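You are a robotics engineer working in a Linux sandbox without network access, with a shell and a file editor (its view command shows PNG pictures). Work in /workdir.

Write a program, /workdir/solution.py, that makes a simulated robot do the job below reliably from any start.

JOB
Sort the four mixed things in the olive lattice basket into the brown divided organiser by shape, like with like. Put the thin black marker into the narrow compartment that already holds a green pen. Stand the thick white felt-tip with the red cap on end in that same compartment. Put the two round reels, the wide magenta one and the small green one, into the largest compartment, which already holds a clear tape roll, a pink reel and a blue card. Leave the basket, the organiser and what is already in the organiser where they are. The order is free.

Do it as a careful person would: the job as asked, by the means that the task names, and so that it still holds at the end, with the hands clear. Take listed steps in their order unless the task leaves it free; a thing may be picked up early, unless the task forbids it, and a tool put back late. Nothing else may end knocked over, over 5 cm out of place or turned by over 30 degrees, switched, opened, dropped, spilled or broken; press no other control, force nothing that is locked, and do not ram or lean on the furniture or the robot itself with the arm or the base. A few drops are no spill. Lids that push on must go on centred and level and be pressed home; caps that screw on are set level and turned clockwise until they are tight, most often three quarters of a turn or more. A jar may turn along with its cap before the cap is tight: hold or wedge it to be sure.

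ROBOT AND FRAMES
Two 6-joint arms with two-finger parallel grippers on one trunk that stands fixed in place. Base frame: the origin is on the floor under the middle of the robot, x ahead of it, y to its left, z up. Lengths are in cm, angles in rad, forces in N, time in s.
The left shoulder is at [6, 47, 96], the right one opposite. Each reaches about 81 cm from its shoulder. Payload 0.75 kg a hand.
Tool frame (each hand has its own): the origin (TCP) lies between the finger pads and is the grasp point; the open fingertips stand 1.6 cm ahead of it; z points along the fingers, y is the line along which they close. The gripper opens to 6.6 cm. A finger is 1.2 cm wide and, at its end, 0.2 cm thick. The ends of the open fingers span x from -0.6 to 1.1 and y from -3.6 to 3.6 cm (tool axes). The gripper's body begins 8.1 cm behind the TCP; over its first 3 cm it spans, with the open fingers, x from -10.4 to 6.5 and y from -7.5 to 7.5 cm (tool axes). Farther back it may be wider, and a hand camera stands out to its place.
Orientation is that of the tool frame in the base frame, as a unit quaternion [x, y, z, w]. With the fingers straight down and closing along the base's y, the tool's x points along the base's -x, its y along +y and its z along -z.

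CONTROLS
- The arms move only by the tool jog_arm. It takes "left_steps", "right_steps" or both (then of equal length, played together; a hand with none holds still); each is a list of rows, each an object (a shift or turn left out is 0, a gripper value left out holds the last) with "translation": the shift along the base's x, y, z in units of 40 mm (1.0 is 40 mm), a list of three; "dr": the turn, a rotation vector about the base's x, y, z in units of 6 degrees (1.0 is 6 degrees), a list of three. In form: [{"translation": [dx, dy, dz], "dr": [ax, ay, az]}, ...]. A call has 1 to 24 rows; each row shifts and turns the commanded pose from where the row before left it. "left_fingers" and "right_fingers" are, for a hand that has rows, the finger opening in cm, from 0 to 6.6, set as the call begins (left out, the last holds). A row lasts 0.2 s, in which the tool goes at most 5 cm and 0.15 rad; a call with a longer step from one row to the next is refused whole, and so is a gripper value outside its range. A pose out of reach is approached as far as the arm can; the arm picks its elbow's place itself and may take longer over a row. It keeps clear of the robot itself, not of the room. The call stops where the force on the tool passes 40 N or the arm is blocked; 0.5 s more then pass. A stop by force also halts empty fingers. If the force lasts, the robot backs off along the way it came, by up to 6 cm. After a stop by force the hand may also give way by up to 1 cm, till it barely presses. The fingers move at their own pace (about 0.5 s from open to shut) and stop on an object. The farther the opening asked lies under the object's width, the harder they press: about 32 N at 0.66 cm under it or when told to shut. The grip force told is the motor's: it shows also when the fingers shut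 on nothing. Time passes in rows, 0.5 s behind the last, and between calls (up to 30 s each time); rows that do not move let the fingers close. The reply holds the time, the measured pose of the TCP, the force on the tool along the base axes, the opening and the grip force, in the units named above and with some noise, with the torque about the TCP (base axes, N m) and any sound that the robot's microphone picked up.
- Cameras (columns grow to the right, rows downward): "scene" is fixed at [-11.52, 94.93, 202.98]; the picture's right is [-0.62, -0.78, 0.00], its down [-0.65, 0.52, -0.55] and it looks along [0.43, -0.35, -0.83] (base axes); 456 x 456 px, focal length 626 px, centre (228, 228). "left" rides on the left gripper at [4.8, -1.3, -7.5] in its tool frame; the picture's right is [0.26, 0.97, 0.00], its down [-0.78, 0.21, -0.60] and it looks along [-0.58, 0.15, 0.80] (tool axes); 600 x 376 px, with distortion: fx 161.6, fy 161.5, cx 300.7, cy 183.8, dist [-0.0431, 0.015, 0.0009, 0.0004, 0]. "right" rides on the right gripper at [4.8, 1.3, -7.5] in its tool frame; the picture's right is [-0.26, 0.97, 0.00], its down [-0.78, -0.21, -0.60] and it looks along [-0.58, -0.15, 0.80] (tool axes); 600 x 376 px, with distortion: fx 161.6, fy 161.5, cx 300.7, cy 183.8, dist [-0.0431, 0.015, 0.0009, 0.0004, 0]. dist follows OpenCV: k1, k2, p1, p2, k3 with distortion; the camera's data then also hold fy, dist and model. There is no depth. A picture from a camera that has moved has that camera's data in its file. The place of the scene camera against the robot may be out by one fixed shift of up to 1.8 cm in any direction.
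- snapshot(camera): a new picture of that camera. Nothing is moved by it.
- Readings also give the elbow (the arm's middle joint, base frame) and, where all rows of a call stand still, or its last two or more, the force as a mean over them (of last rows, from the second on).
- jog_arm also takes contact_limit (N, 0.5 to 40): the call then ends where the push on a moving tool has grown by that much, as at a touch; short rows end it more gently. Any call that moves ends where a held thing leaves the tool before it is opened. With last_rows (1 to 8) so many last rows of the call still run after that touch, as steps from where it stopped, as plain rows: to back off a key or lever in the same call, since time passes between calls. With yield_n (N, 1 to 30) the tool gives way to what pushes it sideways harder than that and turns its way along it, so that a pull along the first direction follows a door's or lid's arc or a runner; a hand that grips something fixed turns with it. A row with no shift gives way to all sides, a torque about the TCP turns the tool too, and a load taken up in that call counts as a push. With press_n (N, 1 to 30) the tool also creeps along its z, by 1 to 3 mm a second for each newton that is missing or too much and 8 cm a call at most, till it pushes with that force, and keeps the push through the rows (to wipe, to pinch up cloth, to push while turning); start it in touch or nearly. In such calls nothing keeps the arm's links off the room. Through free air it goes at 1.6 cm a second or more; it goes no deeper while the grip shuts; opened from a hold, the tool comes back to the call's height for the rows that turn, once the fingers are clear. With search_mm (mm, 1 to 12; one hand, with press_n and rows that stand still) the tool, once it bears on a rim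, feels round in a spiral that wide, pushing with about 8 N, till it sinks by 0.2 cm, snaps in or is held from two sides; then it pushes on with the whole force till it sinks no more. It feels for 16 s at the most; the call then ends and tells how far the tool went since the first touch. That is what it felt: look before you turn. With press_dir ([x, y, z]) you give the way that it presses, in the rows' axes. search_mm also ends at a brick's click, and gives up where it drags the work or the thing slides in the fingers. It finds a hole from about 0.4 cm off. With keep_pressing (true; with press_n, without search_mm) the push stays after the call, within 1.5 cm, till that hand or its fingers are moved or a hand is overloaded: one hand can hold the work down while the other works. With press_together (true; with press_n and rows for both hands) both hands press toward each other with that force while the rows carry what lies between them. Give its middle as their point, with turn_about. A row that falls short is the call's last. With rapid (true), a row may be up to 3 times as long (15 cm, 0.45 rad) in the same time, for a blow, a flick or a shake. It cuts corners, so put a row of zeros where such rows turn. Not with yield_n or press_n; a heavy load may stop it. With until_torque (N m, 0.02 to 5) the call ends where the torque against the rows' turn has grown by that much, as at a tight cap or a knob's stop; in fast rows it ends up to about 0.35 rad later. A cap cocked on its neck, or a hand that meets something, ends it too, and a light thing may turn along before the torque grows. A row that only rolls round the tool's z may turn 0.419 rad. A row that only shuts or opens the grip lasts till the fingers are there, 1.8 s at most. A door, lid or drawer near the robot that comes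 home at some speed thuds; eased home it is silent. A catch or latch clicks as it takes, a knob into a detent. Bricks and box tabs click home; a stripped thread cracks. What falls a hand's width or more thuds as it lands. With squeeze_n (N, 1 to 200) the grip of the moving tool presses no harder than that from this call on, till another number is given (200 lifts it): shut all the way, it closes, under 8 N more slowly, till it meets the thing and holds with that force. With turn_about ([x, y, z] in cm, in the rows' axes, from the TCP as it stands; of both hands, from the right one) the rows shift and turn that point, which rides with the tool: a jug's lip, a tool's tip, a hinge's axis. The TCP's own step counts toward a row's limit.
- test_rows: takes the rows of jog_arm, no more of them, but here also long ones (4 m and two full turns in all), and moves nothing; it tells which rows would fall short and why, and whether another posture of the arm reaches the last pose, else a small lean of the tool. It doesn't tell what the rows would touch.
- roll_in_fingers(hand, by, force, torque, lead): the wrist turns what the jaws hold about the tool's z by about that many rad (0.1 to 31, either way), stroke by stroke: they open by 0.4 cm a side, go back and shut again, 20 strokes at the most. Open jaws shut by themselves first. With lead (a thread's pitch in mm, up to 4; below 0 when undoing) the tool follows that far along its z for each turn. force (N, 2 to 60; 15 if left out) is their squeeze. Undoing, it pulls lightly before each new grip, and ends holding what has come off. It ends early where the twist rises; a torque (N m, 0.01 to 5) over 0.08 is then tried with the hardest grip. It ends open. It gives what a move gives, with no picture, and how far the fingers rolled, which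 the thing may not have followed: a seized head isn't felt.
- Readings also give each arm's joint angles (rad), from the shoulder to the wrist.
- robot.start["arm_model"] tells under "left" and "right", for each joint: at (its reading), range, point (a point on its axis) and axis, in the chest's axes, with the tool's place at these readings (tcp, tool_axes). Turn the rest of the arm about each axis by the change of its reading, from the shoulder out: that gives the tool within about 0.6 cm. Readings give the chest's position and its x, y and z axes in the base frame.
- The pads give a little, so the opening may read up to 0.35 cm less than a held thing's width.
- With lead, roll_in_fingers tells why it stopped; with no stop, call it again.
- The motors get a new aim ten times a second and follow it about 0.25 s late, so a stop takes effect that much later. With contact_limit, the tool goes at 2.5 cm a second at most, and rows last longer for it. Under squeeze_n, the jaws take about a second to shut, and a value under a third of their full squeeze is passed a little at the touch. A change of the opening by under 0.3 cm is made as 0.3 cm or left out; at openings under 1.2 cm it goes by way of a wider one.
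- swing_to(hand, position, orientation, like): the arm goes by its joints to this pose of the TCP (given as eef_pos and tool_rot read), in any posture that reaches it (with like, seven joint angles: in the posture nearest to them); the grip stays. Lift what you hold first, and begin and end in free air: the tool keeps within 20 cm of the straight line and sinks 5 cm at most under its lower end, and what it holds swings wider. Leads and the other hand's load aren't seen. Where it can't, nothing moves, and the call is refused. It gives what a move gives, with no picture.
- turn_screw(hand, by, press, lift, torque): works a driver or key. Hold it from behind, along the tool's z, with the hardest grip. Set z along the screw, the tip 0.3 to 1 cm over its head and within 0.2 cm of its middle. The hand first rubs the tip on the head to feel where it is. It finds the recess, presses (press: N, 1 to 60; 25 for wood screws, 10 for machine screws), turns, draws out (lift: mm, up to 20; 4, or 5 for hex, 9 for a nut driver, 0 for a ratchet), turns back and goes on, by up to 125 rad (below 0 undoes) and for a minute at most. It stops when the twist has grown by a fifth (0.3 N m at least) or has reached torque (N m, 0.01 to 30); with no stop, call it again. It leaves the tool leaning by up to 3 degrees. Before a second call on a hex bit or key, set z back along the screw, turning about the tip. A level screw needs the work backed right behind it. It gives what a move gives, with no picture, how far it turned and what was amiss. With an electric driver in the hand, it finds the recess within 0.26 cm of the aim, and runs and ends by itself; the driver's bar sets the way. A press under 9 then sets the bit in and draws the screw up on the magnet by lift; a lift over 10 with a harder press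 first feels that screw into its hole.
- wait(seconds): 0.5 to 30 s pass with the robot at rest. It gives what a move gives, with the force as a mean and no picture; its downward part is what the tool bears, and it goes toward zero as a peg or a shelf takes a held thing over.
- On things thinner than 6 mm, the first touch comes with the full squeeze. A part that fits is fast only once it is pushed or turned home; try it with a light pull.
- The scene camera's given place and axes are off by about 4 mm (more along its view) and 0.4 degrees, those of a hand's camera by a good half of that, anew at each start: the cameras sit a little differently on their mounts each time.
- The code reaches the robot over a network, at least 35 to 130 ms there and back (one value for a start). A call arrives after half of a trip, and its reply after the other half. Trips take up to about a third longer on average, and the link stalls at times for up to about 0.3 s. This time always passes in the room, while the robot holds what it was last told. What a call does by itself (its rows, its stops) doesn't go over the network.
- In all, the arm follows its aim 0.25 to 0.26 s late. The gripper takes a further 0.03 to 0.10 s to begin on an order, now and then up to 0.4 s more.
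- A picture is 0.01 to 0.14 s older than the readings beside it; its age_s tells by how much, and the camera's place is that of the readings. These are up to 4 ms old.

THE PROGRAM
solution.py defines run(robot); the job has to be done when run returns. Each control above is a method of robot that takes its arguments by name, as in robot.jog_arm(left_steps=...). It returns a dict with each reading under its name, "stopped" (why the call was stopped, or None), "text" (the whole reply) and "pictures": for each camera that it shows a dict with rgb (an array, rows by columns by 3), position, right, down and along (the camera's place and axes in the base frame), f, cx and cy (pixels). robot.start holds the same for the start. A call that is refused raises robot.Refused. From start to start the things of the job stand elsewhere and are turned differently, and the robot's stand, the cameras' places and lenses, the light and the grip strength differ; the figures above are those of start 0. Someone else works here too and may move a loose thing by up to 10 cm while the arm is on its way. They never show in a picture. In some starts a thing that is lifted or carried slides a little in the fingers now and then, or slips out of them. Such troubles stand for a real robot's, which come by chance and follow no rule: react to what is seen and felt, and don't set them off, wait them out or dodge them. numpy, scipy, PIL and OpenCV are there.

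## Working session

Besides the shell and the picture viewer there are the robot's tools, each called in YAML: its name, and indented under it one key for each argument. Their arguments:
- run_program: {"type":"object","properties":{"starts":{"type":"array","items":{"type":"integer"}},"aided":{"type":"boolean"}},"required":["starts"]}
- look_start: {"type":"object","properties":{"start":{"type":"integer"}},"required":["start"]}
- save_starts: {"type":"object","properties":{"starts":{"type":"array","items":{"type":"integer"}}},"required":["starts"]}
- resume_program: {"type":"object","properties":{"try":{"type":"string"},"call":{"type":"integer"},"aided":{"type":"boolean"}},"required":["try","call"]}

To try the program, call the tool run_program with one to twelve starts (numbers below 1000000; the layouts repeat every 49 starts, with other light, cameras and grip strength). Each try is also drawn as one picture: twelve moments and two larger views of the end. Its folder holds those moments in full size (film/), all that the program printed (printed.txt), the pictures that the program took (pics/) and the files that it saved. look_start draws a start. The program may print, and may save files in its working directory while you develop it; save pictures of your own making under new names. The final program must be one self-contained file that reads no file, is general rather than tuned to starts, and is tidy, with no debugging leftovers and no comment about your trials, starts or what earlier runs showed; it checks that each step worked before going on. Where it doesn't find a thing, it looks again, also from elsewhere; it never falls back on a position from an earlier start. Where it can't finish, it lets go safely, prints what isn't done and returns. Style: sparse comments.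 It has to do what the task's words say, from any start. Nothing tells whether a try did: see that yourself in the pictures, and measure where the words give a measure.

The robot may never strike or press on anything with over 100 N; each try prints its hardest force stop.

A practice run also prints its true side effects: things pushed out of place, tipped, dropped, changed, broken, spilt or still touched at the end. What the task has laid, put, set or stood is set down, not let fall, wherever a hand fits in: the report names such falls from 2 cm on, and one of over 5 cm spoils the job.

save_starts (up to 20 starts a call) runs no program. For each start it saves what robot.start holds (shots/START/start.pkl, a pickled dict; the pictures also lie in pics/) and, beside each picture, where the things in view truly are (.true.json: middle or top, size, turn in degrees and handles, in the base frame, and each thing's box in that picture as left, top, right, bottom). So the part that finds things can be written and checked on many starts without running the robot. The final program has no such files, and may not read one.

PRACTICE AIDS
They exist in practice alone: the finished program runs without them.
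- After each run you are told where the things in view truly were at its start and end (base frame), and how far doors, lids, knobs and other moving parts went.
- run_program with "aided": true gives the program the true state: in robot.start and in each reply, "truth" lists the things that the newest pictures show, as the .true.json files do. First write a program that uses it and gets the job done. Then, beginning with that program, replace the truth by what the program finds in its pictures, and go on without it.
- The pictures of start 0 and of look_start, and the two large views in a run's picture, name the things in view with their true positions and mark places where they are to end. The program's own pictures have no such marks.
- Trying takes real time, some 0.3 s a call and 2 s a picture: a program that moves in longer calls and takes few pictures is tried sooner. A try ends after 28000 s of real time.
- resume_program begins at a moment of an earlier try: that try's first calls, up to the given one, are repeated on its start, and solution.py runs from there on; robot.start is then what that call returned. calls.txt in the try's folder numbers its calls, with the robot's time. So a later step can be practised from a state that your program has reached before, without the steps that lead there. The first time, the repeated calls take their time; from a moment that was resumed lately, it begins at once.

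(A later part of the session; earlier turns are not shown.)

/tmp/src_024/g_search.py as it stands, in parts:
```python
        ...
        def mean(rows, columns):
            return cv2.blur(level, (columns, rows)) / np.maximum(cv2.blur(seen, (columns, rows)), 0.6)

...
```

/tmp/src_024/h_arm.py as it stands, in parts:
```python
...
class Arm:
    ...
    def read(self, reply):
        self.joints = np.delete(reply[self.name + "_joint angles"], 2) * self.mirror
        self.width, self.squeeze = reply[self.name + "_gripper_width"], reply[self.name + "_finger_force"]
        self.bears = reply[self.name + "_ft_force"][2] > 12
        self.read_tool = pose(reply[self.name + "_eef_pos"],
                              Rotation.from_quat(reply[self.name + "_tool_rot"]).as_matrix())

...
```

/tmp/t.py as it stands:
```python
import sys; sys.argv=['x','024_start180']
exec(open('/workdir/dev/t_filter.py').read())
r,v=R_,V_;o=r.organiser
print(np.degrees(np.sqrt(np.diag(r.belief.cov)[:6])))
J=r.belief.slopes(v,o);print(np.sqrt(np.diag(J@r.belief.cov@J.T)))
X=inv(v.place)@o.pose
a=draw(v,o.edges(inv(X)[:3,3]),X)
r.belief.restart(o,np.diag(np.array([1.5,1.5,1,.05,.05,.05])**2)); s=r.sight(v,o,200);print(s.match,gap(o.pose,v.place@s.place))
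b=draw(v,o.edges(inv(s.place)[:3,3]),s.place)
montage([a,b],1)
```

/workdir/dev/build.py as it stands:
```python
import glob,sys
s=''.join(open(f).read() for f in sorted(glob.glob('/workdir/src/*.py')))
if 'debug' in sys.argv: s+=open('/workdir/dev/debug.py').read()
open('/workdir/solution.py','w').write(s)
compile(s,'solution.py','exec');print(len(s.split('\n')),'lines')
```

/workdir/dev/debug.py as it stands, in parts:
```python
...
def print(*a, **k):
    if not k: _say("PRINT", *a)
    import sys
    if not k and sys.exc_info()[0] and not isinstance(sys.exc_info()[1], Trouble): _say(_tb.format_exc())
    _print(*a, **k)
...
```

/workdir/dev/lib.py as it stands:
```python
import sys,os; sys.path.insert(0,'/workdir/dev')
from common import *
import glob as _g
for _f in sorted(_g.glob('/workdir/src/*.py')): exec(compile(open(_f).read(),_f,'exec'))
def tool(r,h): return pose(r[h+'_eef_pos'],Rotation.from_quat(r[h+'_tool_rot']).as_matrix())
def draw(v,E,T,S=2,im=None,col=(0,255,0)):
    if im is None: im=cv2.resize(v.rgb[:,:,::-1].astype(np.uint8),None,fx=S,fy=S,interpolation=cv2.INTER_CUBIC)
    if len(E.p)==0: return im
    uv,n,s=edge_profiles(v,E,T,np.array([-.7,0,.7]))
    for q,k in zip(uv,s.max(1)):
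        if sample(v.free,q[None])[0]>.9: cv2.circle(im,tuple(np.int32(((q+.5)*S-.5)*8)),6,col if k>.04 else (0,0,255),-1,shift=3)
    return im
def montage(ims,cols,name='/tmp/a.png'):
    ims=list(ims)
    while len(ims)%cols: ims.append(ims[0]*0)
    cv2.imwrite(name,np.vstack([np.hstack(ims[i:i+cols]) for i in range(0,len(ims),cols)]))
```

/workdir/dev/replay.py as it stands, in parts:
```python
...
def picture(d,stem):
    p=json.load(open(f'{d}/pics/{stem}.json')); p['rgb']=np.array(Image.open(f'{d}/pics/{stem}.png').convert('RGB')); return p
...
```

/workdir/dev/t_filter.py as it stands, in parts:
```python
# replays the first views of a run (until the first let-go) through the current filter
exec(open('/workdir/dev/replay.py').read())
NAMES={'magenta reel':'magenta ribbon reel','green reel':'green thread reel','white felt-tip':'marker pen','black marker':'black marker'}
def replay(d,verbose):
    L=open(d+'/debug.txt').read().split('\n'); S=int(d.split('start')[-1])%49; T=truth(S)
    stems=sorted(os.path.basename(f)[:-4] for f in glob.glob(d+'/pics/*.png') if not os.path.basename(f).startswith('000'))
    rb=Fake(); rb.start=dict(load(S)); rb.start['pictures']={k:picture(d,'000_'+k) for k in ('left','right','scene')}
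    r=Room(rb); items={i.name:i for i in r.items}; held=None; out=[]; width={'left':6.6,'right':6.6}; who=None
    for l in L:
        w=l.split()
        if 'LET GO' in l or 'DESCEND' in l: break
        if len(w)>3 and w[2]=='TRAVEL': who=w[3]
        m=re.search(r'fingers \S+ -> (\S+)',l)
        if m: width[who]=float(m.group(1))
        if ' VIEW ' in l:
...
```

View /tmp/a.png

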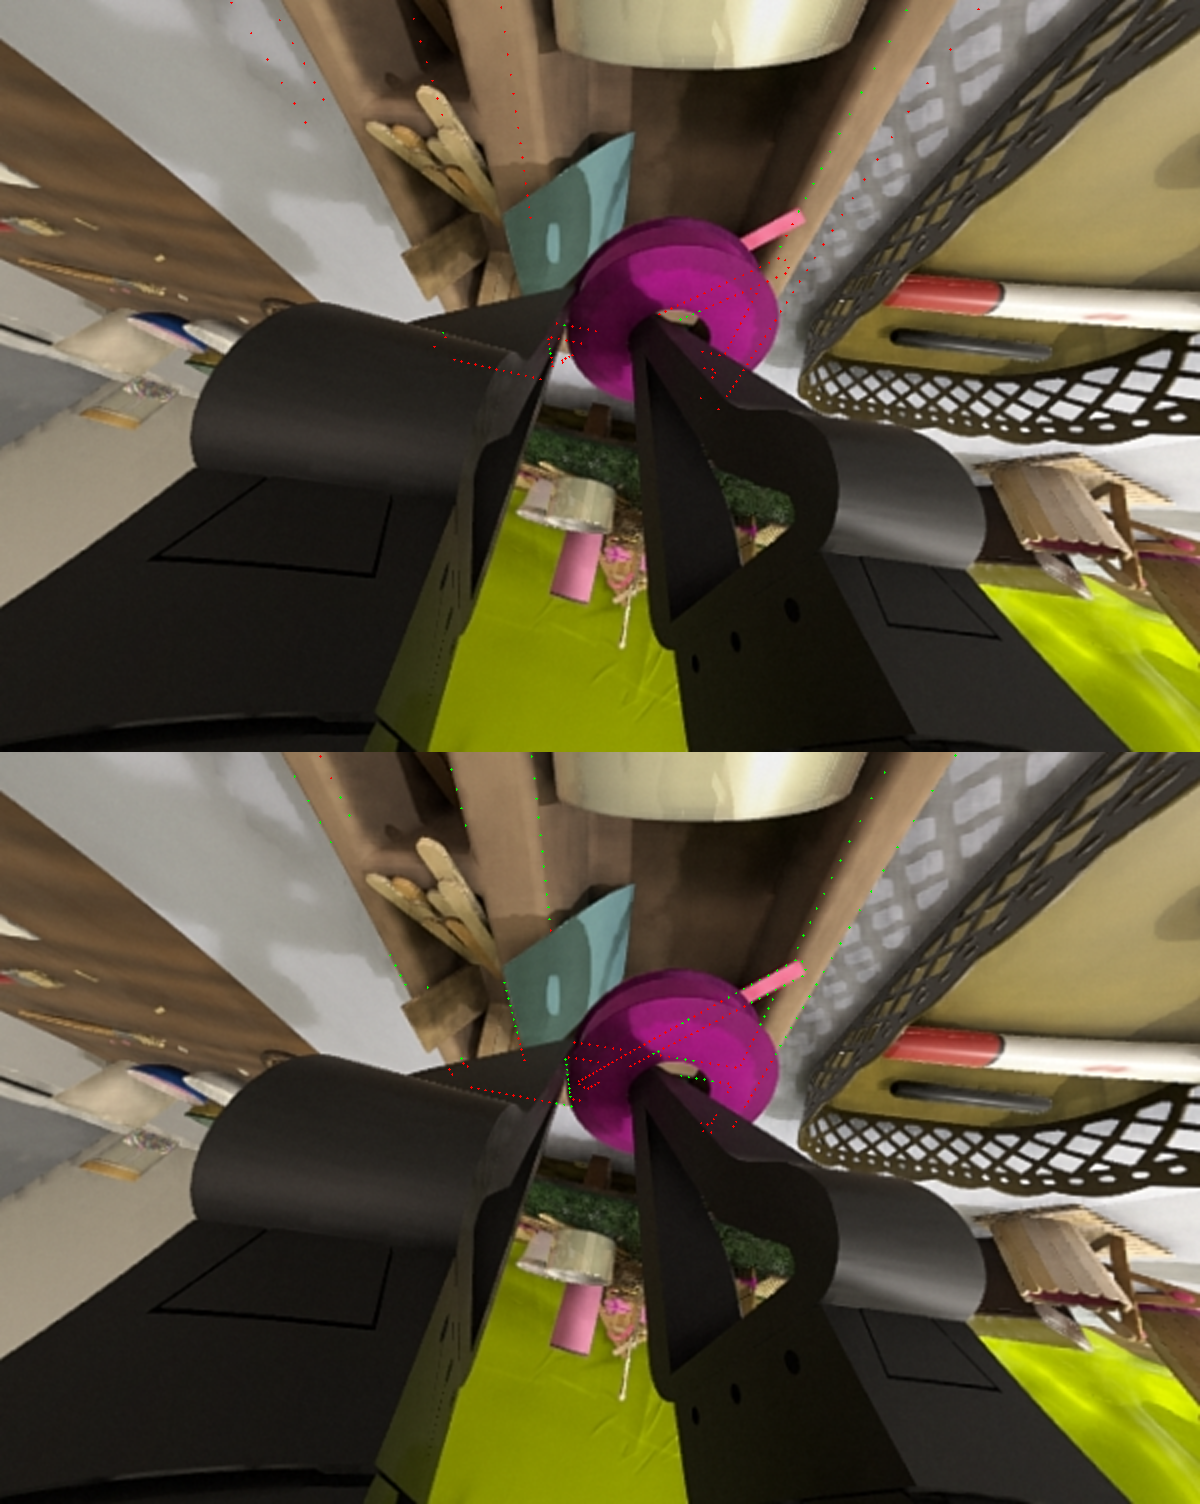

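```bash
cd /workdir && cat >> /tmp/t.py <<'E'
a=r.arms[0];print(a.width,a.held,a.mount_fits,v.free.mean())
E
python /tmp/t.py; grep -n "fingers" runs/024_start180/debug.txt | head -3
```

```text
    10 left organiser False 0.29->0.22 [33.32 -5.14 76.  ] [-1.46  1.28 -0.18  5.84  1.85 -0.95]
024_start180 first err [-0.35  0.23  0.  ] last [-0.24  0.57 -0.02] | last ('organiser', 'False 0.29->0.22') [-1.46  1.28 -0.18  5.84  1.85 -0.95]
[0.47 0.54 0.95 0.96 1.03 1.12]
[0.53 0.4  0.42 0.02 0.02 0.02]
0.4707754521510653 [-1.03  0.22 -1.55 -0.01  0.03  0.02]
1.96 <__main__.MagentaReel object at 0x7f3e8d31aba0> [array([ 0.2 , -0.22,  0.14])] 0.86975175
27:   66 c18    fingers 3.05 -> 3.01
39:   79 c29    fingers 0.00 -> 1.96
114:  266 c84    fingers 2.81 -> 2.86
```

```bash
cd /workdir && python - <<'E'
for f in ('dev/t_filter.py','dev/replay.py'):
    s=open(f).read()
    s=s.replace("rb.start['pictures']={k:picture(d,'000_'+k) for k in ('left','right','scene')}","rb.start['pictures']=dict(rb.start['pictures'],scene=picture(d,'000_scene'))")
    open(f,'w').write(s)
E
python /tmp/t.py; python dev/t_filter.py -v 024_start180;  python dev/t_filter.py 024 021 019_start82
```

```text
    3 left basket ('refound', True) 0.65->0.99 [39.96 15.23 76.  ] [-1.18  0.52  0.01  5.91  0.44 -0.23]
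024_start180 first err [-0.05  0.32 -0.  ] last [-0.14  0.45 -0.01] | last ('organiser', 'True 0.86->0.86') [-1.73  0.57 -0.43  6.63  1.4  -0.88]
[0.37 0.49 0.89 0.63 0.6  0.75]
[0.03 0.04 0.07 0.01 0.01 0.01]
0.9121381694996595 [ 0.05 -0.13 -0.02 -0.04  0.    0.  ]
1.96 <__main__.MagentaReel object at 0x7f2df93aeba0> [array([-0.07,  0.15,  0.12]), array([-0.07,  0.15,  0.11]), array([-0.07,  0.15,  0.08]), array([-0.05,  0.15,  0.06]), array([-0.08,  0.14,  0.07])] 0.5800931
    2 right organiser True 0.98->0.98 [34.01 -4.91 76.  ] [-0.93 -0.33  0.38  2.63 -1.65 -0.03]
    3 left basket ('refound', True) 0.65->0.99 [39.96 15.23 76.  ] [-1.18  0.52  0.01  5.91  0.44 -0.23]
    5 left basket True 0.99->0.99 [39.94 15.29 76.  ] [-1.41  0.59 -0.15  6.24  0.66 -0.55]
    6 left basket True 0.99->0.99 [39.91 15.35 76.  ] [-1.61  0.67 -0.33  6.54  0.99 -0.76]
    6 left magenta reel True [-0.05  0.32 -0.  ] [-1.61  0.7  -0.39  6.54  1.08 -0.75]
    6 left magenta reel True 1.0->1.0 [-0.06  0.33 -0.  ] [-1.61  0.73 -0.43  6.54  1.15 -0.74]
    6 left green reel True [-0.08  0.36 -0.  ] [-1.66  0.77 -0.51  6.62  1.26 -0.77]
    6 left white felt-tip True [-0.05  0.41 -0.  ] [-1.81  0.84 -0.64  6.83  1.46 -0.88]
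    6 left black marker True [-0.23  0.41  0.03] [-1.79  0.85 -0.64  6.8   1.46 -0.86]
    7 left magenta reel True 1.0->1.0 [-0.09  0.38 -0.  ] [-1.81  0.62 -0.39  6.79  1.39 -1.03]
    7 left basket True 0.94->0.95 [39.8  15.43 76.01] [-1.67  0.68 -0.42  6.53  1.47 -1.02]
    7 left green reel True 0.95->0.95 [-0.16  0.46 -0.  ] [-1.7   0.75 -0.56  6.62  1.72 -1.08]
    7 left white felt-tip True 0.96->0.96 [-0.1   0.45 -0.  ] [-1.67  0.76 -0.55  6.53  1.67 -1.06]
    8 left magenta reel True 0.99->0.99 [-0.14  0.45 -0.01] [-1.7   0.67 -0.45  6.55  1.61 -1.06]
    10 left organiser True 0.86->0.86 [33.52 -4.88 76.  ] [-1.73  0.57 -0.43  6.63  1.4  -0.88]
024_start180 first err [-0.05  0.32 -0.  ] last [-0.14  0.45 -0.01] | last ('organiser', 'True 0.86->0.86') [-1.73  0.57 -0.43  6.63  1.4  -0.88]
024_start100 first err [-0.14  0.27 -0.  ] last [-0.15  0.11 -0.02] | last ('organiser', 'True 0.84->0.84') [ 0.94 -0.12 -0.17 -2.41  1.22  2.09]
024_start106 first err [-0.24 -0.2  -0.  ] last [-0.21  0.14  0.  ] | last ('organiser', 'True 0.91->0.91') [-0.02 -0.86  1.18  1.16 -1.53  0.11]
024_start118 first err [ 0.1  0.3 -0. ] last [ 0.17 -0.   -0.  ] | last ('organiser', 'True 0.8->0.8') [ 0.97 -0.53  0.45 -3.21 -0.06  0.91]
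024_start121 first err [-0.05  0.26 -0.  ] last [-0.11  0.2  -0.  ] | last ('organiser', 'True 0.91->0.91') [-0.05  0.17 -0.29  0.92  1.24  4.73]
024_start144 first err [-0.06  0.29  0.  ] last [-0.05  0.12 -0.01] | last ('organiser', 'True 0.89->0.9') [-0.21 -0.56  0.67  0.09 -0.81  0.63]
    3 left basket ('refound', True) 0.65->0.99 [39.96 15.23 76.  ] [-1.18  0.52  0.01  5.91  0.44 -0.23]
024_start180 first err [-0.05  0.32 -0.  ] last [-0.14  0.45 -0.01] | last ('organiser', 'True 0.86->0.86') [-1.73  0.57 -0.43  6.63  1.4  -0.88]
021_start101 first err [ 0.28  0.36 -0.  ] last [ 0.47  0.61 -0.01] | last ('organiser', 'True 0.86->0.87') [-0.59  0.23 -0.56  3.15 -1.85 -0.03]
021_start119 first err [ 0.07 -0.03  0.  ] last [-0.02  0.1  -0.  ] | last ('organiser', 'True 0.89->0.89') [-0.64  0.1  -0.33  2.63  0.32 -2.53]
021_start123 first err [ 0.42  0.25 -0.  ] last [ 0.37  0.29 -0.02] | last ('organiser', 'True 0.93->0.92') [-0.21 -0.94  0.39  2.14 -1.8  -0.69]
021_start126 first err [-0.24 -0.5  -0.  ] last [-0.42 -0.28 -0.  ] | last ('organiser', 'True 0.81->0.83') [ 0.39  0.86 -1.68 -0.29  3.97 -0.32]
    3 left basket ('refound', True) 0.63->0.98 [39.61 14.92 76.  ] [-1.06  0.38 -0.01  4.73  0.39 -0.06]
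021_start131 first err [-0.3 -0.1  0. ] last [-0.32  0.11 -0.01] | last ('organiser', 'True 0.9->0.91') [-1.81  0.59 -0.64  6.25  1.47 -1.1 ]
021_start51 first err [-0.15  0.19 -0.  ] last [-0.18  0.07 -0.01] | last ('organiser', 'True 0.8->0.8') [ 1.2  -0.26 -0.12 -2.41  1.1   1.95]
021_start91 first err [ 0.15  0.18 -0.  ] last [ 0.18  0.21 -0.  ] | last ('organiser', 'True 0.89->0.9') [-0.75 -0.14 -0.18  1.32 -0.72 -0.96]
021_start95 first err [-0.05  0.37  0.  ] last [ 0.01  0.25 -0.  ] | last ('organiser', 'True 0.87->0.89') [-0.45 -0.47  0.65  0.55 -1.02  0.07]
019_start82 first err [-0.35  0.12 -0.  ] last [-0.34  0.25 -0.01] | last ('organiser', 'True 0.89->0.89') [-1.84  0.81 -0.71  6.39  2.01 -1.02]
```

```bash
cd /workdir && python dev/build.py debug
```

```text
2068 lines
```

run_program:
  starts: [229,15,16,17,18,19,22,24,26,27,29,30]
  aided: true

```text
start 229: the program ran to its end; ended at 560 s after 295 calls; force stops 0; side effects: none; picture: runs/025_start229/film.png
truly, at the start (base frame, cm): black marker middle [46.0, 15.0, 76.8], turned -90.0 degrees; organiser pen slot top [43.7, -5.7, 76.6], turned -179.0 degrees; marker pen middle [42.0, 15.0, 77.2], turned -90.0 degrees; magenta ribbon reel middle [36.7, 11.5, 77.1], turned -90.0 degrees; organiser big compartment top [33.6, -5.4, 76.6], turned -179.0 degrees; green thread reel middle [35.5, 17.0, 77.3], turned -90.0 degrees; long stick offcut middle [36.1, -12.8, 81.7], turned 177.0 degrees; pink ribbon middle [39.7, -5.0, 82.6], its own corners [[43.6, -9.4, 82.6], [44.0, -9.0, 82.6], [35.9, -0.5, 82.6], [35.4, -0.9, 82.6]], 100% lying open; long stick offcut middle [36.9, -12.9, 81.5], turned 177.0 degrees; half stick middle [36.0, -14.8, 81.4], turned 177.0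 degrees; half stick middle [36.5, -13.8, 81.3], turned 177.0 degrees; half stick middle [35.8, -15.7, 81.5], turned 177.0 degrees; half stick middle [36.5, -14.8, 81.3], turned 177.0 degrees; stick stub middle [36.9, -14.9, 81.2], turned 177.0 degrees; blue card sheet middle [38.0, -9.2, 80.9], its own corners [[40.6, -7.9, 76.6], [35.6, -7.5, 76.6], [35.4, -10.4, 85.1], [40.4, -10.5, 85.2]], 38% lying open; half stick middle [37.3, -13.9, 81.0], turned 177.0 degrees
truly, at the end (base frame, cm): black marker middle [43.7, -4.2, 79.8], turned -80.0 degrees; organiser pen slot top [43.7, -5.5, 76.6], turned -179.0 degrees; marker pen middle [44.7, -1.9, 83.4], turned 75.0 degrees; magenta ribbon reel middle [36.3, -4.5, 77.4], turned 28.0 degrees; organiser big compartment top [33.6, -5.3, 76.6], turned -179.0 degrees; green thread reel middle [36.2, -5.5, 79.2], turned 28.0 degrees; purple tape piece middle [36.9, -65.1, 76.4], turned -95.0 degrees; purple tape piece middle [37.1, -67.7, 76.4], turned -86.0 degrees; purple tape piece middle [36.8, -70.3, 76.4], turned -92.0 degrees; tape board middle [40.0, -69.0, 76.1], turned -90.0 degrees; purple tape piece middle [37.0, -72.9, 76.4], turned -83.0 degrees; craft stick middle [34.5, -81.5, 76.1], turned -52.0 degrees

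start 15: the program ran to its end; ended at 384 s after 229 calls; force stops 0; side effects: none; picture: runs/025_start15/film.png
truly, at the start (base frame, cm): black marker middle [67.9, -53.7, 76.8], turned -135.0 degrees; organiser pen slot top [43.8, -84.2, 76.6], turned 108.0 degrees; marker pen middle [65.1, -50.9, 77.2], turned -135.0 degrees; magenta ribbon reel middle [58.9, -49.7, 77.1], turned -135.0 degrees; organiser big compartment top [41.1, -74.5, 76.6], turned 108.0 degrees; green thread reel middle [61.9, -44.9, 77.3], turned -135.0 degrees; craft stick middle [32.8, -72.2, 80.6], turned 104.0 degrees; narrow tape roll middle [40.4, -71.5, 80.6], turned -162.0 degrees; craft stick middle [31.6, -72.6, 80.7], turned 104.0 degrees; pink ribbon reel middle [40.4, -71.6, 80.2], turned -162.0 degrees; craft stick middle [30.5, -72.8, 80.6], turned 104.0 degrees; olive lattice basket middle [63.7, -49.5, 78.3], turned -135.0 degrees
truly, at the end (base frame, cm): black marker middle [44.8, -84.5, 80.4], turned 15.0 degrees; marker pen middle [47.3, -83.8, 83.4], turned 9.0 degrees; green thread reel middle [42.3, -75.5, 79.2], turned -14.0 degrees; craft stick middle [31.6, -72.6, 80.7], turned 104.0 degrees; craft stick middle [32.8, -72.2, 80.6], turned 104.0 degrees; craft stick middle [30.5, -72.8, 80.6], turned 104.0 degrees; narrow tape roll middle [40.3, -71.5, 80.6], turned -165.0 degrees; pink ribbon reel middle [40.3, -71.5, 80.2], turned -166.0 degrees; long stick offcut middle [34.9, -79.8, 81.5], turned 104.0 degrees; brown desk organiser middle [38.3, -77.6, 79.3], turned 108.0 degrees; blue card sheet middle [38.8, -79.8, 80.9], its own corners [[40.7, -82.0, 76.6], [39.6, -77.1, 76.6], [36.8, -77.7, 85.1], [38.2, -82.5, 85.2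]], 42% lying open; pink ribbon middle [43.3, -80.2, 82.6], its own corners [[40.2, -85.2, 82.6], [40.7, -85.5, 82.6], [46.4, -75.3, 82.6], [45.9, -75.0, 82.6]], 100% lying open; cardboard offcut middle [32.7, -83.7, 81.9], turned -166.0 degrees; stick stub middle [36.3, -85.0, 81.2], turned -72.0 degrees; stick stub middle [35.3, -85.3, 81.3], turned -75.0 degrees; stick stub middle [34.5, -85.5, 81.2], turned -77.0 degrees

start 16: the program ran to its end; ended at 385 s after 224 calls; force stops 0; side effects: none; picture: runs/025_start16/film.png
truly, at the start (base frame, cm): black marker middle [67.9, -53.7, 76.8], turned -135.0 degrees; marker pen middle [65.1, -50.9, 77.2], turned -135.0 degrees; magenta ribbon reel middle [58.9, -49.7, 77.1], turned -135.0 degrees; organiser big compartment top [44.9, -67.9, 76.6], turned 108.0 degrees; green thread reel middle [61.9, -44.9, 77.3], turned -135.0 degrees; craft stick middle [36.5, -65.6, 80.6], turned 104.0 degrees; craft stick middle [35.4, -66.0, 80.7], turned 104.0 degrees; craft stick middle [34.2, -66.3, 80.6], turned 104.0 degrees; narrow tape roll middle [44.1, -65.0, 80.6], turned -162.0 degrees; half stick middle [35.6, -73.0, 81.5], turned 104.0 degrees; long stick offcut middle [38.7, -73.2, 81.5], turned 104.0 degrees; stick stub middle [36.8, -73.8, 81.2], turned 104.0 degrees; half stick middle [37.8, -73.9, 81.0], turned 104.0 degrees; brown desk organiser middle [42.0, -71.0, 79.3], turned 108.0 degrees; blue card sheet middle [42.5, -73.2, 80.9], its own corners [[44.5, -75.4, 76.6], [43.4, -70.5, 76.6], [40.6, -71.1, 85.1], [41.9, -75.9, 85.2]], 44% lying open; pink ribbon middle [47.0, -73.7, 82.6], its own corners [[43.9, -78.6, 82.6], [44.4, -78.9, 82.6], [50.2, -68.7, 82.6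], [49.7, -68.4, 82.6]], 100% lying open
truly, at the end (base frame, cm): marker pen middle [51.1, -77.4, 83.4], turned 11.0 degrees; magenta ribbon reel middle [46.3, -69.6, 77.4], turned -54.0 degrees; organiser big compartment top [44.9, -67.9, 76.6], turned 108.0 degrees; green thread reel middle [46.0, -69.8, 79.2], turned -13.0 degrees; craft stick middle [34.2, -66.3, 80.6], turned 104.0 degrees; craft stick middle [35.4, -66.0, 80.7], turned 104.0 degrees; craft stick middle [36.5, -65.6, 80.6], turned 104.0 degrees; narrow tape roll middle [44.1, -64.9, 80.6], turned -159.0 degrees; half stick middle [35.6, -73.0, 81.5], turned 104.0 degrees; pink ribbon reel middle [44.1, -65.0, 80.2], turned -159.0 degrees; long stick offcut middle [38.7, -73.2, 81.5], turned 104.0 degrees; stick stub middle [36.8, -73.8, 81.2], turned 104.0 degrees; half stick middle [37.8, -73.9, 81.0], turned 104.0 degrees; cardboard offcut middle [36.4, -77.1, 81.9], turned -166.0 degrees; blue card sheet middle [42.5, -73.2, 80.9], its own corners [[44.5, -75.4, 76.6], [43.4, -70.5, 76.6], [40.6, -71.1, 85.1], [41.9, -75.9, 85.2]], 44% lying open; brown desk organiser middle [42.0, -71.0, 79.3], turned 108.0 degrees
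Note: the green reel seems to have been moved.

start 17: the program ran to its end; ended at 425 s after 287 calls; force stops 0; side effects: none; picture: runs/025_start17/film.png
truly, at the start (base frame, cm): black marker middle [39.6, 82.0, 76.8], turned -45.0 degrees; organiser pen slot top [60.2, 54.9, 76.6], turned 156.0 degrees; marker pen middle [36.7, 79.2, 77.2], turned -45.0 degrees; magenta ribbon reel middle [35.5, 73.0, 77.1], turned -45.0 degrees; organiser big compartment top [51.2, 59.3, 76.6], turned 156.0 degrees; green thread reel middle [30.7, 76.0, 77.3], turned -45.0 degrees; craft stick middle [42.9, 52.4, 80.6], turned 152.0 degrees; half stick middle [48.8, 49.0, 81.5], turned 152.0 degrees; craft stick middle [43.4, 53.5, 80.7], turned 153.0 degrees; cardboard offcut middle [52.5, 46.9, 81.9], turned -118.0 degrees; stick stub middle [50.2, 49.4, 81.2], turned 152.0 degrees; craft stick middle [43.9, 54.6, 80.6], turned 153.0 degrees; half stick middle [51.0, 50.1, 81.0], turned 153.0 degrees; long stick offcut middle [51.0, 51.2, 81.5], turned 153.0 degrees; stick stub middle [55.5, 47.9, 81.3], turned -27.0 degrees; stick stub middle [55.8, 48.8, 81.2], turned -24.0 degrees
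truly, at the end (base frame, cm): black marker middle [60.8, 55.9, 80.3], turned 114.0 degrees; organiser pen slot top [60.2, 54.9, 76.6], turned 156.0 degrees; marker pen middle [62.8, 57.6, 83.4], turned 60.0 degrees; magenta ribbon reel middle [53.1, 59.3, 77.4], turned 49.0 degrees; organiser big compartment top [51.2, 59.3, 76.6], turned 156.0 degrees; green thread reel middle [53.7, 58.8, 79.2], turned -28.0 degrees; craft stick middle [42.9, 52.4, 80.6], turned 152.0 degrees; craft stick middle [43.2, 53.6, 80.6], turned 153.0 degrees; craft stick middle [43.4, 53.5, 80.7], turned 153.0 degrees; craft stick middle [43.9, 54.6, 80.6], turned 153.0 degrees; half stick middle [48.8, 49.0, 81.5], turned 152.0 degrees; half stick middle [49.4, 49.8, 81.4], turned 153.0 degrees; long stick offcut middle [50.4, 51.6, 81.7], turned 153.0 degrees; half stick middle [49.8, 49.6, 81.3], turned 152.0 degrees; half stick middle [50.3, 50.5, 81.3], turned 153.0 degrees; stick stub middle [50.2, 49.4, 81.2], turned 152.0 degrees
Note: the green reel seems to have been moved.

start 18: the program ran to its end; ended at 480 s after 338 calls; force stops 0; side effects: none; picture: runs/025_start18/film.png
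truly, at the start (base frame, cm): black marker middle [67.9, -53.7, 76.8], turned -135.0 degrees; organiser pen slot top [38.1, -74.4, 76.6], turned 11.0 degrees; marker pen middle [65.1, -50.9, 77.2], turned -135.0 degrees; magenta ribbon reel middle [58.9, -49.7, 77.1], turned -135.0 degrees; organiser big compartment top [48.1, -73.0, 76.6], turned 11.0 degrees; green thread reel middle [61.9, -44.9, 77.3], turned -135.0 degrees; cardboard offcut middle [39.9, -63.5, 81.9], turned 97.0 degrees; stick stub middle [37.9, -65.1, 81.2], turned -173.0 degrees; half stick middle [44.1, -63.2, 81.5], turned 7.0 degrees; stick stub middle [38.0, -66.0, 81.3], turned -172.0 degrees; stick stub middle [43.2, -64.2, 81.2], turned 7.0 degrees; stick stub middle [38.2, -67.0, 81.2], turned -169.0 degrees; half stick middle [43.7, -65.2, 81.3], turned 7.0 degrees; half stick middle [42.9, -65.3, 81.0], turned 7.0 degrees; long stick offcut middle [43.5, -66.2, 81.5], turned 7.0 degrees; long stick offcut middle [44.3, -66.1, 81.7], turned 8.0 degrees
truly, at the end (base frame, cm): black marker middle [38.2, -75.2, 80.2], turned -33.0 degrees; organiser pen slot top [37.9, -74.5, 76.6], turned 11.0 degrees; marker pen middle [38.2, -78.2, 83.3], turned -49.0 degrees; magenta ribbon reel middle [46.1, -74.2, 77.4], turned -106.0 degrees; organiser big compartment top [47.8, -73.0, 76.6], turned 11.0 degrees; green thread reel middle [46.2, -74.3, 79.2], turned -80.0 degrees; cardboard offcut middle [39.8, -63.5, 81.9], turned 97.0 degrees; stick stub middle [37.7, -65.1, 81.2], turned -173.0 degrees; stick stub middle [37.8, -66.0, 81.3], turned -172.0 degrees; stick stub middle [38.0, -67.0, 81.2], turned -169.0 degrees; half stick middle [43.9, -63.2, 81.5], turned 7.0 degrees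; stick stub middle [43.0, -64.3, 81.2], turned 7.0 degrees; half stick middle [42.8, -65.3, 81.0], turned 7.0 degrees; half stick middle [43.6, -65.2, 81.3], turned 7.0 degrees; long stick offcut middle [43.3, -66.2, 81.5], turned 7.0 degrees; long stick offcut middle [44.1, -66.1, 81.7], turned 7.0 degrees

start 19: the program ran to its end; ended at 336 s after 201 calls; force stops 0; side effects: none; picture: runs/025_start19/film.png
truly, at the start (base frame, cm): black marker middle [46.7, 75.0, 76.8], turned -45.0 degrees; organiser pen slot top [52.4, 54.1, 76.6], turned -49.0 degrees; marker pen middle [43.8, 72.1, 77.2], turned -45.0 degrees; magenta ribbon reel middle [42.6, 65.9, 77.1], turned -45.0 degrees; organiser big compartment top [58.6, 46.2, 76.6], turned -49.0 degrees; green thread reel middle [37.8, 68.9, 77.3], turned -45.0 degrees; pink ribbon middle [54.4, 50.6, 82.6], its own corners [[55.3, 56.4, 82.6], [54.7, 56.5, 82.6], [53.5, 44.8, 82.6], [54.1, 44.7, 82.6]], 100% lying open; green pen middle [51.7, 52.5, 80.3], turned -142.0 degrees; blue card sheet middle [58.7, 52.0, 80.9], its own corners [[56.1, 53.2, 76.6], [59.0, 49.2, 76.6], [61.2, 50.7, 85.2], [58.1, 54.6, 85.3]], 39% lying open; narrow tape roll middle [60.5, 43.8, 80.6], turned 41.0 degrees; pink ribbon reel middle [60.5, 43.8, 80.2], turned 41.0 degrees; long stick offcut middle [62.2, 53.5, 81.5], turned -52.0 degrees; long stick offcut middle [62.7, 52.9, 81.7], turned -52.0 degrees; brown desk organiser middle [60.0, 50.2, 79.3], turned -49.0 degrees; half stick middle [63.2, 53.9, 81.3], turned -52.0 degrees; half stick middle [62.7, 54.5, 81.0], turned -53.0 degrees
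truly, at the end (base frame, cm): black marker middle [52.0, 53.5, 80.4], turned -70.0 degrees; marker pen middle [49.0, 52.1, 83.4], turned -140.0 degrees; magenta ribbon reel middle [57.1, 46.9, 77.4], turned 14.0 degrees; organiser big compartment top [58.4, 46.2, 76.6], turned -48.0 degrees; green thread reel middle [57.6, 46.8, 79.2], turned -64.0 degrees; pink ribbon middle [54.1, 50.5, 82.6], its own corners [[54.9, 56.3, 82.6], [54.3, 56.4, 82.6], [53.3, 44.7, 82.6], [53.9, 44.6, 82.6]], 100% lying open; green pen middle [51.6, 52.5, 80.2], turned -141.0 degrees; olive lattice basket middle [42.2, 70.3, 78.3], turned -45.0 degrees; stick stub middle [58.2, 58.3, 81.4], turned 129.0 degrees; blue card sheet middle [58.4, 52.0, 80.9], its own corners [[55.8, 53.2, 76.6], [58.8, 49.2, 76.6], [61.0, 50.8, 85.2], [57.8, 54.6, 85.3]], 39% lying open; stick stub middle [58.6, 57.8, 81.2], turned 130.0 degrees; stick stub middle [59.3, 58.4, 81.3], turned 128.0 degrees; stick stub middle [60.0, 58.9, 81.2], turned 128.0 degrees; long stick offcut middle [61.3, 54.2, 81.3], turned -50.0 degrees; long stick offcut middle [61.8, 53.5, 81.5], turned -50.0 degrees; narrow tape roll middle [60.4, 43.8, 80.6], turned 42.0 degrees

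start 22: the program ran to its end; ended at 369 s after 214 calls; force stops 0; side effects: none; picture: runs/025_start22/film.png
truly, at the start (base frame, cm): black marker middle [60.8, -60.8, 76.8], turned -135.0 degrees; organiser pen slot top [26.2, -78.3, 76.6], turned -16.0 degrees; marker pen middle [58.0, -58.0, 77.2], turned -135.0 degrees; magenta ribbon reel middle [51.8, -56.7, 77.1], turned -135.0 degrees; organiser big compartment top [35.7, -81.6, 76.6], turned -16.0 degrees; green thread reel middle [54.8, -52.0, 77.3], turned -135.0 degrees; cardboard offcut middle [32.8, -69.5, 81.9], turned 70.0 degrees; half stick middle [36.7, -71.1, 81.5], turned -20.0 degrees; stick stub middle [35.4, -71.6, 81.2], turned -21.0 degrees; half stick middle [34.7, -72.4, 81.0], turned -20.0 degrees; long stick offcut middle [34.8, -73.5, 81.5], turned -20.0 degrees; long stick offcut middle [35.5, -73.8, 81.7], turned -20.0 degrees; blue card sheet middle [32.6, -76.7, 80.9], its own corners [[29.8, -77.1, 76.6], [34.5, -78.9, 76.6], [35.5, -76.3, 85.2], [30.7, -74.8, 85.3]], 40% lying open; craft stick middle [43.1, -73.7, 80.6], turned -20.0 degrees; craft stick middle [42.6, -74.8, 80.7], turned -20.0 degrees; pink ribbon middle [29.7, -80.2, 82.6], its own corners [[27.4, -74.8, 82.6], [26.8, -75.1, 82.6], [32.1, -85.6, 82.6], [32.7, -85.3, 82.6]], 100% lying open
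truly, at the end (base frame, cm): black marker middle [25.6, -77.6, 80.5], turned 104.0 degrees; organiser pen slot top [26.2, -78.3, 76.6], turned -16.0 degrees; marker pen middle [24.2, -81.6, 83.4], turned -115.0 degrees; magenta ribbon reel middle [32.9, -81.5, 77.4], turned -169.0 degrees; organiser big compartment top [35.7, -81.6, 76.6], turned -16.0 degrees; green thread reel middle [32.9, -81.2, 79.2], turned 43.0 degrees; cardboard offcut middle [32.8, -69.5, 81.9], turned 70.0 degrees; half stick middle [36.7, -71.1, 81.5], turned -20.0 degrees; stick stub middle [35.4, -71.6, 81.2], turned -21.0 degrees; half stick middle [34.7, -72.4, 81.0], turned -20.0 degrees; long stick offcut middle [34.8, -73.5, 81.5], turned -20.0 degrees; blue card sheet middle [32.6, -76.7, 80.9], its own corners [[29.8, -77.1, 76.6], [34.5, -78.9, 76.6], [35.5, -76.4, 85.2], [30.7, -74.8, 85.3]], 39% lying open; pink ribbon middle [29.7, -80.2, 82.6], its own corners [[27.4, -74.8, 82.6], [26.8, -75.1, 82.6], [32.1, -85.6, 82.6], [32.7, -85.3, 82.6]], 100% lying open; craft stick middle [43.1, -73.7, 80.6], turned -20.0 degrees; craft stick middle [42.6, -74.8, 80.7], turned -20.0 degrees; brown desk organiser middle [34.7, -77.5, 79.3], turned -16.0 degrees

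start 24: the program ran to its end; ended at 411 s after 249 calls; force stops 0; side effects: none; picture: runs/025_start24/film.png
truly, at the start (base frame, cm): black marker middle [60.8, -60.8, 76.8], turned -135.0 degrees; organiser pen slot top [20.8, -82.7, 76.6], turned -7.0 degrees; marker pen middle [58.0, -58.0, 77.2], turned -135.0 degrees; magenta ribbon reel middle [51.8, -56.7, 77.1], turned -135.0 degrees; organiser big compartment top [30.7, -84.5, 76.6], turned -7.0 degrees; green thread reel middle [54.8, -52.0, 77.3], turned -135.0 degrees; pink ribbon middle [24.6, -84.0, 82.6], its own corners [[21.4, -79.1, 82.6], [20.9, -79.4, 82.6], [27.8, -89.0, 82.6], [28.3, -88.6, 82.6]], 100% lying open; stick stub middle [23.4, -74.7, 81.3], turned 170.0 degrees; green pen middle [21.3, -84.4, 80.3], turned -100.0 degrees; stick stub middle [23.6, -73.8, 81.2], turned 168.0 degrees; cardboard offcut middle [26.0, -72.9, 81.9], turned 79.0 degrees; blue card sheet middle [26.9, -80.1, 80.9], its own corners [[24.1, -80.9, 76.6], [29.0, -82.0, 76.6], [29.7, -79.3, 85.2], [24.7, -78.5, 85.2]], 40% lying open; long stick offcut middle [28.5, -76.6, 81.5], turned -11.0 degrees; half stick middle [28.3, -75.5, 81.0], turned -11.0 degrees; stick stub middle [28.8, -74.6, 81.2], turned -12.0 degrees; half stick middle [30.0, -73.9, 81.5], turned -11.0 degrees
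truly, at the end (base frame, cm): black marker middle [20.9, -83.4, 80.3], turned -47.0 degrees; marker pen middle [18.9, -86.2, 83.3], turned -110.0 degrees; magenta ribbon reel middle [27.7, -84.9, 77.4], turned -167.0 degrees; green thread reel middle [28.1, -84.7, 79.2], turned 52.0 degrees; cardboard offcut middle [26.0, -72.9, 81.9], turned 79.0 degrees; half stick middle [30.0, -73.9, 81.5], turned -11.0 degrees; stick stub middle [23.5, -73.8, 81.2], turned 168.0 degrees; half stick middle [29.7, -74.8, 81.5], turned -11.0 degrees; stick stub middle [28.8, -74.6, 81.2], turned -12.0 degrees; stick stub middle [23.3, -74.7, 81.3], turned 170.0 degrees; half stick middle [28.3, -75.5, 81.0], turned -11.0 degrees; stick stub middle [23.2, -75.7, 81.2], turned 172.0 degrees; long stick offcut middle [29.3, -76.8, 81.7], turned -11.0 degrees; long stick offcut middle [28.5, -76.6, 81.5], turned -11.0 degrees; craft stick middle [36.7, -75.5, 80.6], turned -11.0 degrees; craft stick middle [36.4, -76.7, 80.6], turned -11.0 degrees

start 26: the program ran to its end; ended at 349 s after 231 calls; force stops 0; side effects: none; picture: runs/025_start26/film.png
truly, at the start (base frame, cm): black marker middle [53.7, 67.9, 76.8], turned -45.0 degrees; marker pen middle [50.9, 65.1, 77.2], turned -45.0 degrees; magenta ribbon reel middle [49.7, 58.9, 77.1], turned -45.0 degrees; organiser big compartment top [65.4, 33.3, 76.6], turned -26.0 degrees; green thread reel middle [44.9, 61.9, 77.3], turned -45.0 degrees; green pen middle [56.5, 36.3, 80.3], turned -119.0 degrees; pink ribbon middle [59.7, 35.6, 82.6], its own corners [[58.2, 41.3, 82.6], [57.6, 41.2, 82.6], [61.2, 29.9, 82.6], [61.7, 30.1, 82.6]], 100% lying open; stick stub middle [61.4, 44.9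, 81.3], turned 151.0 degrees; stick stub middle [61.9, 45.7, 81.2], turned 150.0 degrees; blue card sheet middle [63.1, 38.6, 80.9], its own corners [[60.2, 38.7, 76.6], [64.5, 36.2, 76.6], [65.9, 38.5, 85.2], [61.5, 40.8, 85.3]], 36% lying open; cardboard offcut middle [64.5, 45.7, 81.9], turned 61.0 degrees; long stick offcut middle [65.7, 41.4, 81.5], turned -29.0 degrees; half stick middle [65.8, 42.5, 81.0], turned -29.0 degrees
truly, at the end (base frame, cm): black marker middle [55.0, 37.5, 80.4], turned 57.0 degrees; organiser pen slot top [56.5, 38.1, 76.6], turned -26.0 degrees; marker pen middle [53.9, 35.3, 83.3], turned -128.0 degrees; magenta ribbon reel middle [64.2, 33.3, 77.4], turned -27.0 degrees; organiser big compartment top [65.3, 33.3, 76.6], turned -26.0 degrees; green thread reel middle [64.2, 32.8, 79.2], turned 14.0 degrees; olive lattice basket middle [50.1, 64.0, 78.3], turned -45.0 degrees; stick stub middle [60.5, 44.3, 81.4], turned 151.0 degrees; green pen middle [56.5, 36.3, 80.3], turned -119.0 degrees; stick stub middle [61.0, 44.0, 81.2], turned 154.0 degrees; stick stub middle [61.4, 44.9, 81.3], turned 151.0 degrees; stick stub middle [61.9, 45.7, 81.2], turned 150.0 degrees; pink ribbon middle [59.7, 35.6, 82.6], its own corners [[58.2, 41.3, 82.6], [57.6, 41.2, 82.6], [61.2, 29.9, 82.6], [61.7, 30.1, 82.6]], 100% lying open

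start 27: the program ran to its end; ended at 325 s after 204 calls; force stops 0; side effects: none; picture: runs/025_start27/film.png
truly, at the start (base frame, cm): black marker middle [67.9, -53.7, 76.8], turned -135.0 degrees; marker pen middle [65.1, -50.9, 77.2], turned -135.0 degrees; magenta ribbon reel middle [58.9, -49.7, 77.1], turned -135.0 degrees; green thread reel middle [61.9, -44.9, 77.3], turned -135.0 degrees; green pen middle [33.7, -68.4, 80.3], turned 168.0 degrees; pink ribbon middle [33.9, -71.7, 82.6], its own corners [[39.0, -68.7, 82.6], [38.7, -68.2, 82.6], [28.9, -74.8, 82.6], [29.2, -75.3, 82.6]], 100% lying open; stick stub middle [42.3, -70.7, 81.2], turned 81.0 degrees; stick stub middle [43.3, -70.8, 81.3], turned 78.0 degrees; stick stub middle [44.2, -71.0, 81.2], turned 76.0 degrees; blue card sheet middle [37.8, -74.2, 80.9], its own corners [[37.0, -71.4, 76.6], [35.8, -76.2, 76.6], [38.4, -76.9, 85.2], [39.4, -72.0, 85.3]], 39% lying open; cardboard offcut middle [45.0, -73.5, 81.9], turned -13.0 degrees; long stick offcut middle [41.2, -75.9, 81.5], turned -103.0 degrees; long stick offcut middle [41.0, -76.7, 81.7], turned -103.0 degrees; half stick middle [42.3, -75.7, 81.0], turned -103.0 degrees; half stick middle [42.1, -76.5, 81.3], turned -103.0 degrees; stick stub middle [43.2, -76.3, 81.2], turned -103.0 degrees
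truly, at the end (base frame, cm): black marker middle [36.5, -68.2, 79.3], turned -167.0 degrees; marker pen middle [32.0, -66.6, 83.4], turned 163.0 degrees; magenta ribbon reel middle [32.9, -76.6, 77.4], turned 141.0 degrees; organiser big compartment top [33.3, -77.8, 76.6], turned -99.0 degrees; green thread reel middle [33.1, -77.0, 79.2], turned -55.0 degrees; pink ribbon middle [33.9, -71.7, 82.6], its own corners [[39.0, -68.7, 82.6], [38.7, -68.2, 82.6], [28.9, -74.8, 82.6], [29.2, -75.3, 82.6]], 100% lying open; green pen middle [33.7, -68.5, 80.3], turned 168.0 degrees; stick stub middle [42.3, -70.7, 81.2], turned 81.0 degrees; stick stub middle [43.3, -70.8, 81.3], turned 78.0 degrees; blue card sheet middle [37.8, -74.2, 80.9], its own corners [[37.0, -71.4, 76.6], [35.8, -76.2, 76.6], [38.4, -76.9, 85.2], [39.4, -72.0, 85.3]], 39% lying open; stick stub middle [44.2, -71.0, 81.2], turned 76.0 degrees; cardboard offcut middle [45.0, -73.5, 81.9], turned -13.0 degrees; long stick offcut middle [41.2, -75.9, 81.5], turned -103.0 degrees; long stick offcut middle [41.0, -76.7, 81.7], turned -103.0 degrees; half stick middle [42.3, -75.7, 81.0], turned -103.0 degrees; half stick middle [42.1, -76.5, 81.3], turned -103.0 degrees

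start 29: the program ran to its end; ended at 329 s after 199 calls; force stops 0; side effects: none; picture: runs/025_start29/film.png
truly, at the start (base frame, cm): black marker middle [60.8, -60.8, 76.8], turned -135.0 degrees; organiser pen slot top [42.2, -73.0, 76.6], turned -140.0 degrees; marker pen middle [58.0, -58.0, 77.2], turned -135.0 degrees; magenta ribbon reel middle [51.8, -56.7, 77.1], turned -135.0 degrees; organiser big compartment top [34.2, -79.1, 76.6], turned -140.0 degrees; green thread reel middle [54.8, -52.0, 77.3], turned -135.0 degrees; pink ribbon middle [38.7, -75.0, 82.6], its own corners [[44.5, -76.0, 82.6], [44.5, -75.4, 82.6], [32.9, -73.9, 82.6], [32.8, -74.5, 82.6]], 100% lying open; green pen middle [40.6, -72.3, 80.3], turned 127.0 degrees; olive lattice basket middle [56.6, -56.5, 78.3], turned -135.0 degrees; blue card sheet middle [39.9, -79.3, 80.9], its own corners [[41.2, -76.7, 76.6], [37.1, -79.6, 76.6], [38.6, -81.8, 85.2], [42.5, -78.8, 85.3]], 37% lying open
truly, at the end (base frame, cm): organiser pen slot top [42.2, -73.0, 76.6], turned -140.0 degrees; marker pen middle [40.5, -69.9, 83.4], turned 122.0 degrees; magenta ribbon reel middle [36.0, -76.7, 77.4], turned 63.0 degrees; organiser big compartment top [34.2, -79.1, 76.6], turned -140.0 degrees; green thread reel middle [36.2, -77.3, 79.2], turned -79.0 degrees; pink ribbon middle [38.7, -75.0, 82.6], its own corners [[44.5, -76.0, 82.6], [44.5, -75.4, 82.6], [32.9, -73.9, 82.6], [32.8, -74.5, 82.6]], 100% lying open; narrow tape roll middle [31.7, -80.9, 80.6], turned -50.0 degrees; pink ribbon reel middle [31.7, -80.9, 80.2], turned -50.0 degrees; blue card sheet middle [39.9, -79.3, 80.9], its own corners [[41.2, -76.7, 76.6], [37.1, -79.6,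 76.6], [38.6, -81.8, 85.2], [42.5, -78.7, 85.3]], 37% lying open; brown desk organiser middle [38.1, -80.6, 79.3], turned -140.0 degrees; olive lattice basket middle [56.6, -56.5, 78.3], turned -135.0 degrees; long stick offcut middle [41.4, -82.9, 81.5], turned -144.0 degrees

start 30: the program ran to its end; ended at 369 s after 222 calls; force stops 0; side effects: none; picture: runs/025_start30/film.png
truly, at the start (base frame, cm): black marker middle [67.9, -53.7, 76.8], turned -135.0 degrees; organiser pen slot top [47.2, -66.7, 76.6], turned 153.0 degrees; marker pen middle [65.1, -50.9, 77.2], turned -135.0 degrees; magenta ribbon reel middle [58.9, -49.7, 77.1], turned -135.0 degrees; organiser big compartment top [38.5, -61.7, 76.6], turned 153.0 degrees; green thread reel middle [61.9, -44.9, 77.3], turned -135.0 degrees; craft stick middle [29.8, -68.0, 80.6], turned 149.0 degrees; half stick middle [35.5, -71.8, 81.5], turned 149.0 degrees; craft stick middle [30.4, -67.0, 80.7], turned 149.0 degrees; craft stick middle [30.9, -65.9, 80.6], turned 149.0 degrees; stick stub middle [36.9, -71.6, 81.2], turned 148.0 degrees; cardboard offcut middle [39.0, -74.1, 81.9], turned -121.0 degrees; half stick middle [37.7, -70.9, 81.0], turned 149.0 degrees; long stick offcut middle [37.9, -69.8, 81.5], turned 149.0 degrees; stick stub middle [41.6, -74.2, 81.2], turned -32.0 degrees; stick stub middle [42.0, -73.4, 81.3], turned -30.0 degrees
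truly, at the end (base frame, cm): black marker middle [48.6, -66.4, 80.3], turned 46.0 degrees; organiser pen slot top [47.2, -66.7, 76.6], turned 153.0 degrees; marker pen middle [49.6, -63.9, 83.4], turned 54.0 degrees; magenta ribbon reel middle [41.1, -62.1, 77.4], turned 1.0 degrees; organiser big compartment top [38.5, -61.6, 76.6], turned 153.0 degrees; green thread reel middle [40.6, -62.4, 79.2], turned 34.0 degrees; narrow tape roll middle [35.9, -60.1, 80.6], turned -117.0 degrees; pink ribbon reel middle [35.9, -60.1, 80.2], turned -117.0 degrees; craft stick middle [30.9, -65.9, 80.6], turned 149.0 degrees; craft stick middle [30.4, -67.0, 80.7], turned 149.0 degrees; craft stick middle [29.8, -68.0, 80.6], turned 149.0 degrees; pink ribbon middle [44.1, -64.2, 82.6], its own corners [[45.4, -69.9, 82.6], [46.0, -69.8, 82.6], [42.8, -58.4, 82.6], [42.2, -58.6, 82.6]], 100% lying open; long stick offcut middle [37.9, -69.8, 81.5], turned 149.0 degrees; blue card sheet middle [40.6, -67.1, 80.9], its own corners [[43.5, -67.2, 76.6], [39.2, -64.5, 76.6], [37.7, -66.9, 85.1], [42.1, -69.3, 85.2]], 38% lying open; half stick middle [35.5, -71.8, 81.5], turned 149.0 degrees; brown desk organiser middle [38.7, -65.9, 79.3], turned 153.0 degrees
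Note: the green reel seems to have been moved.
```

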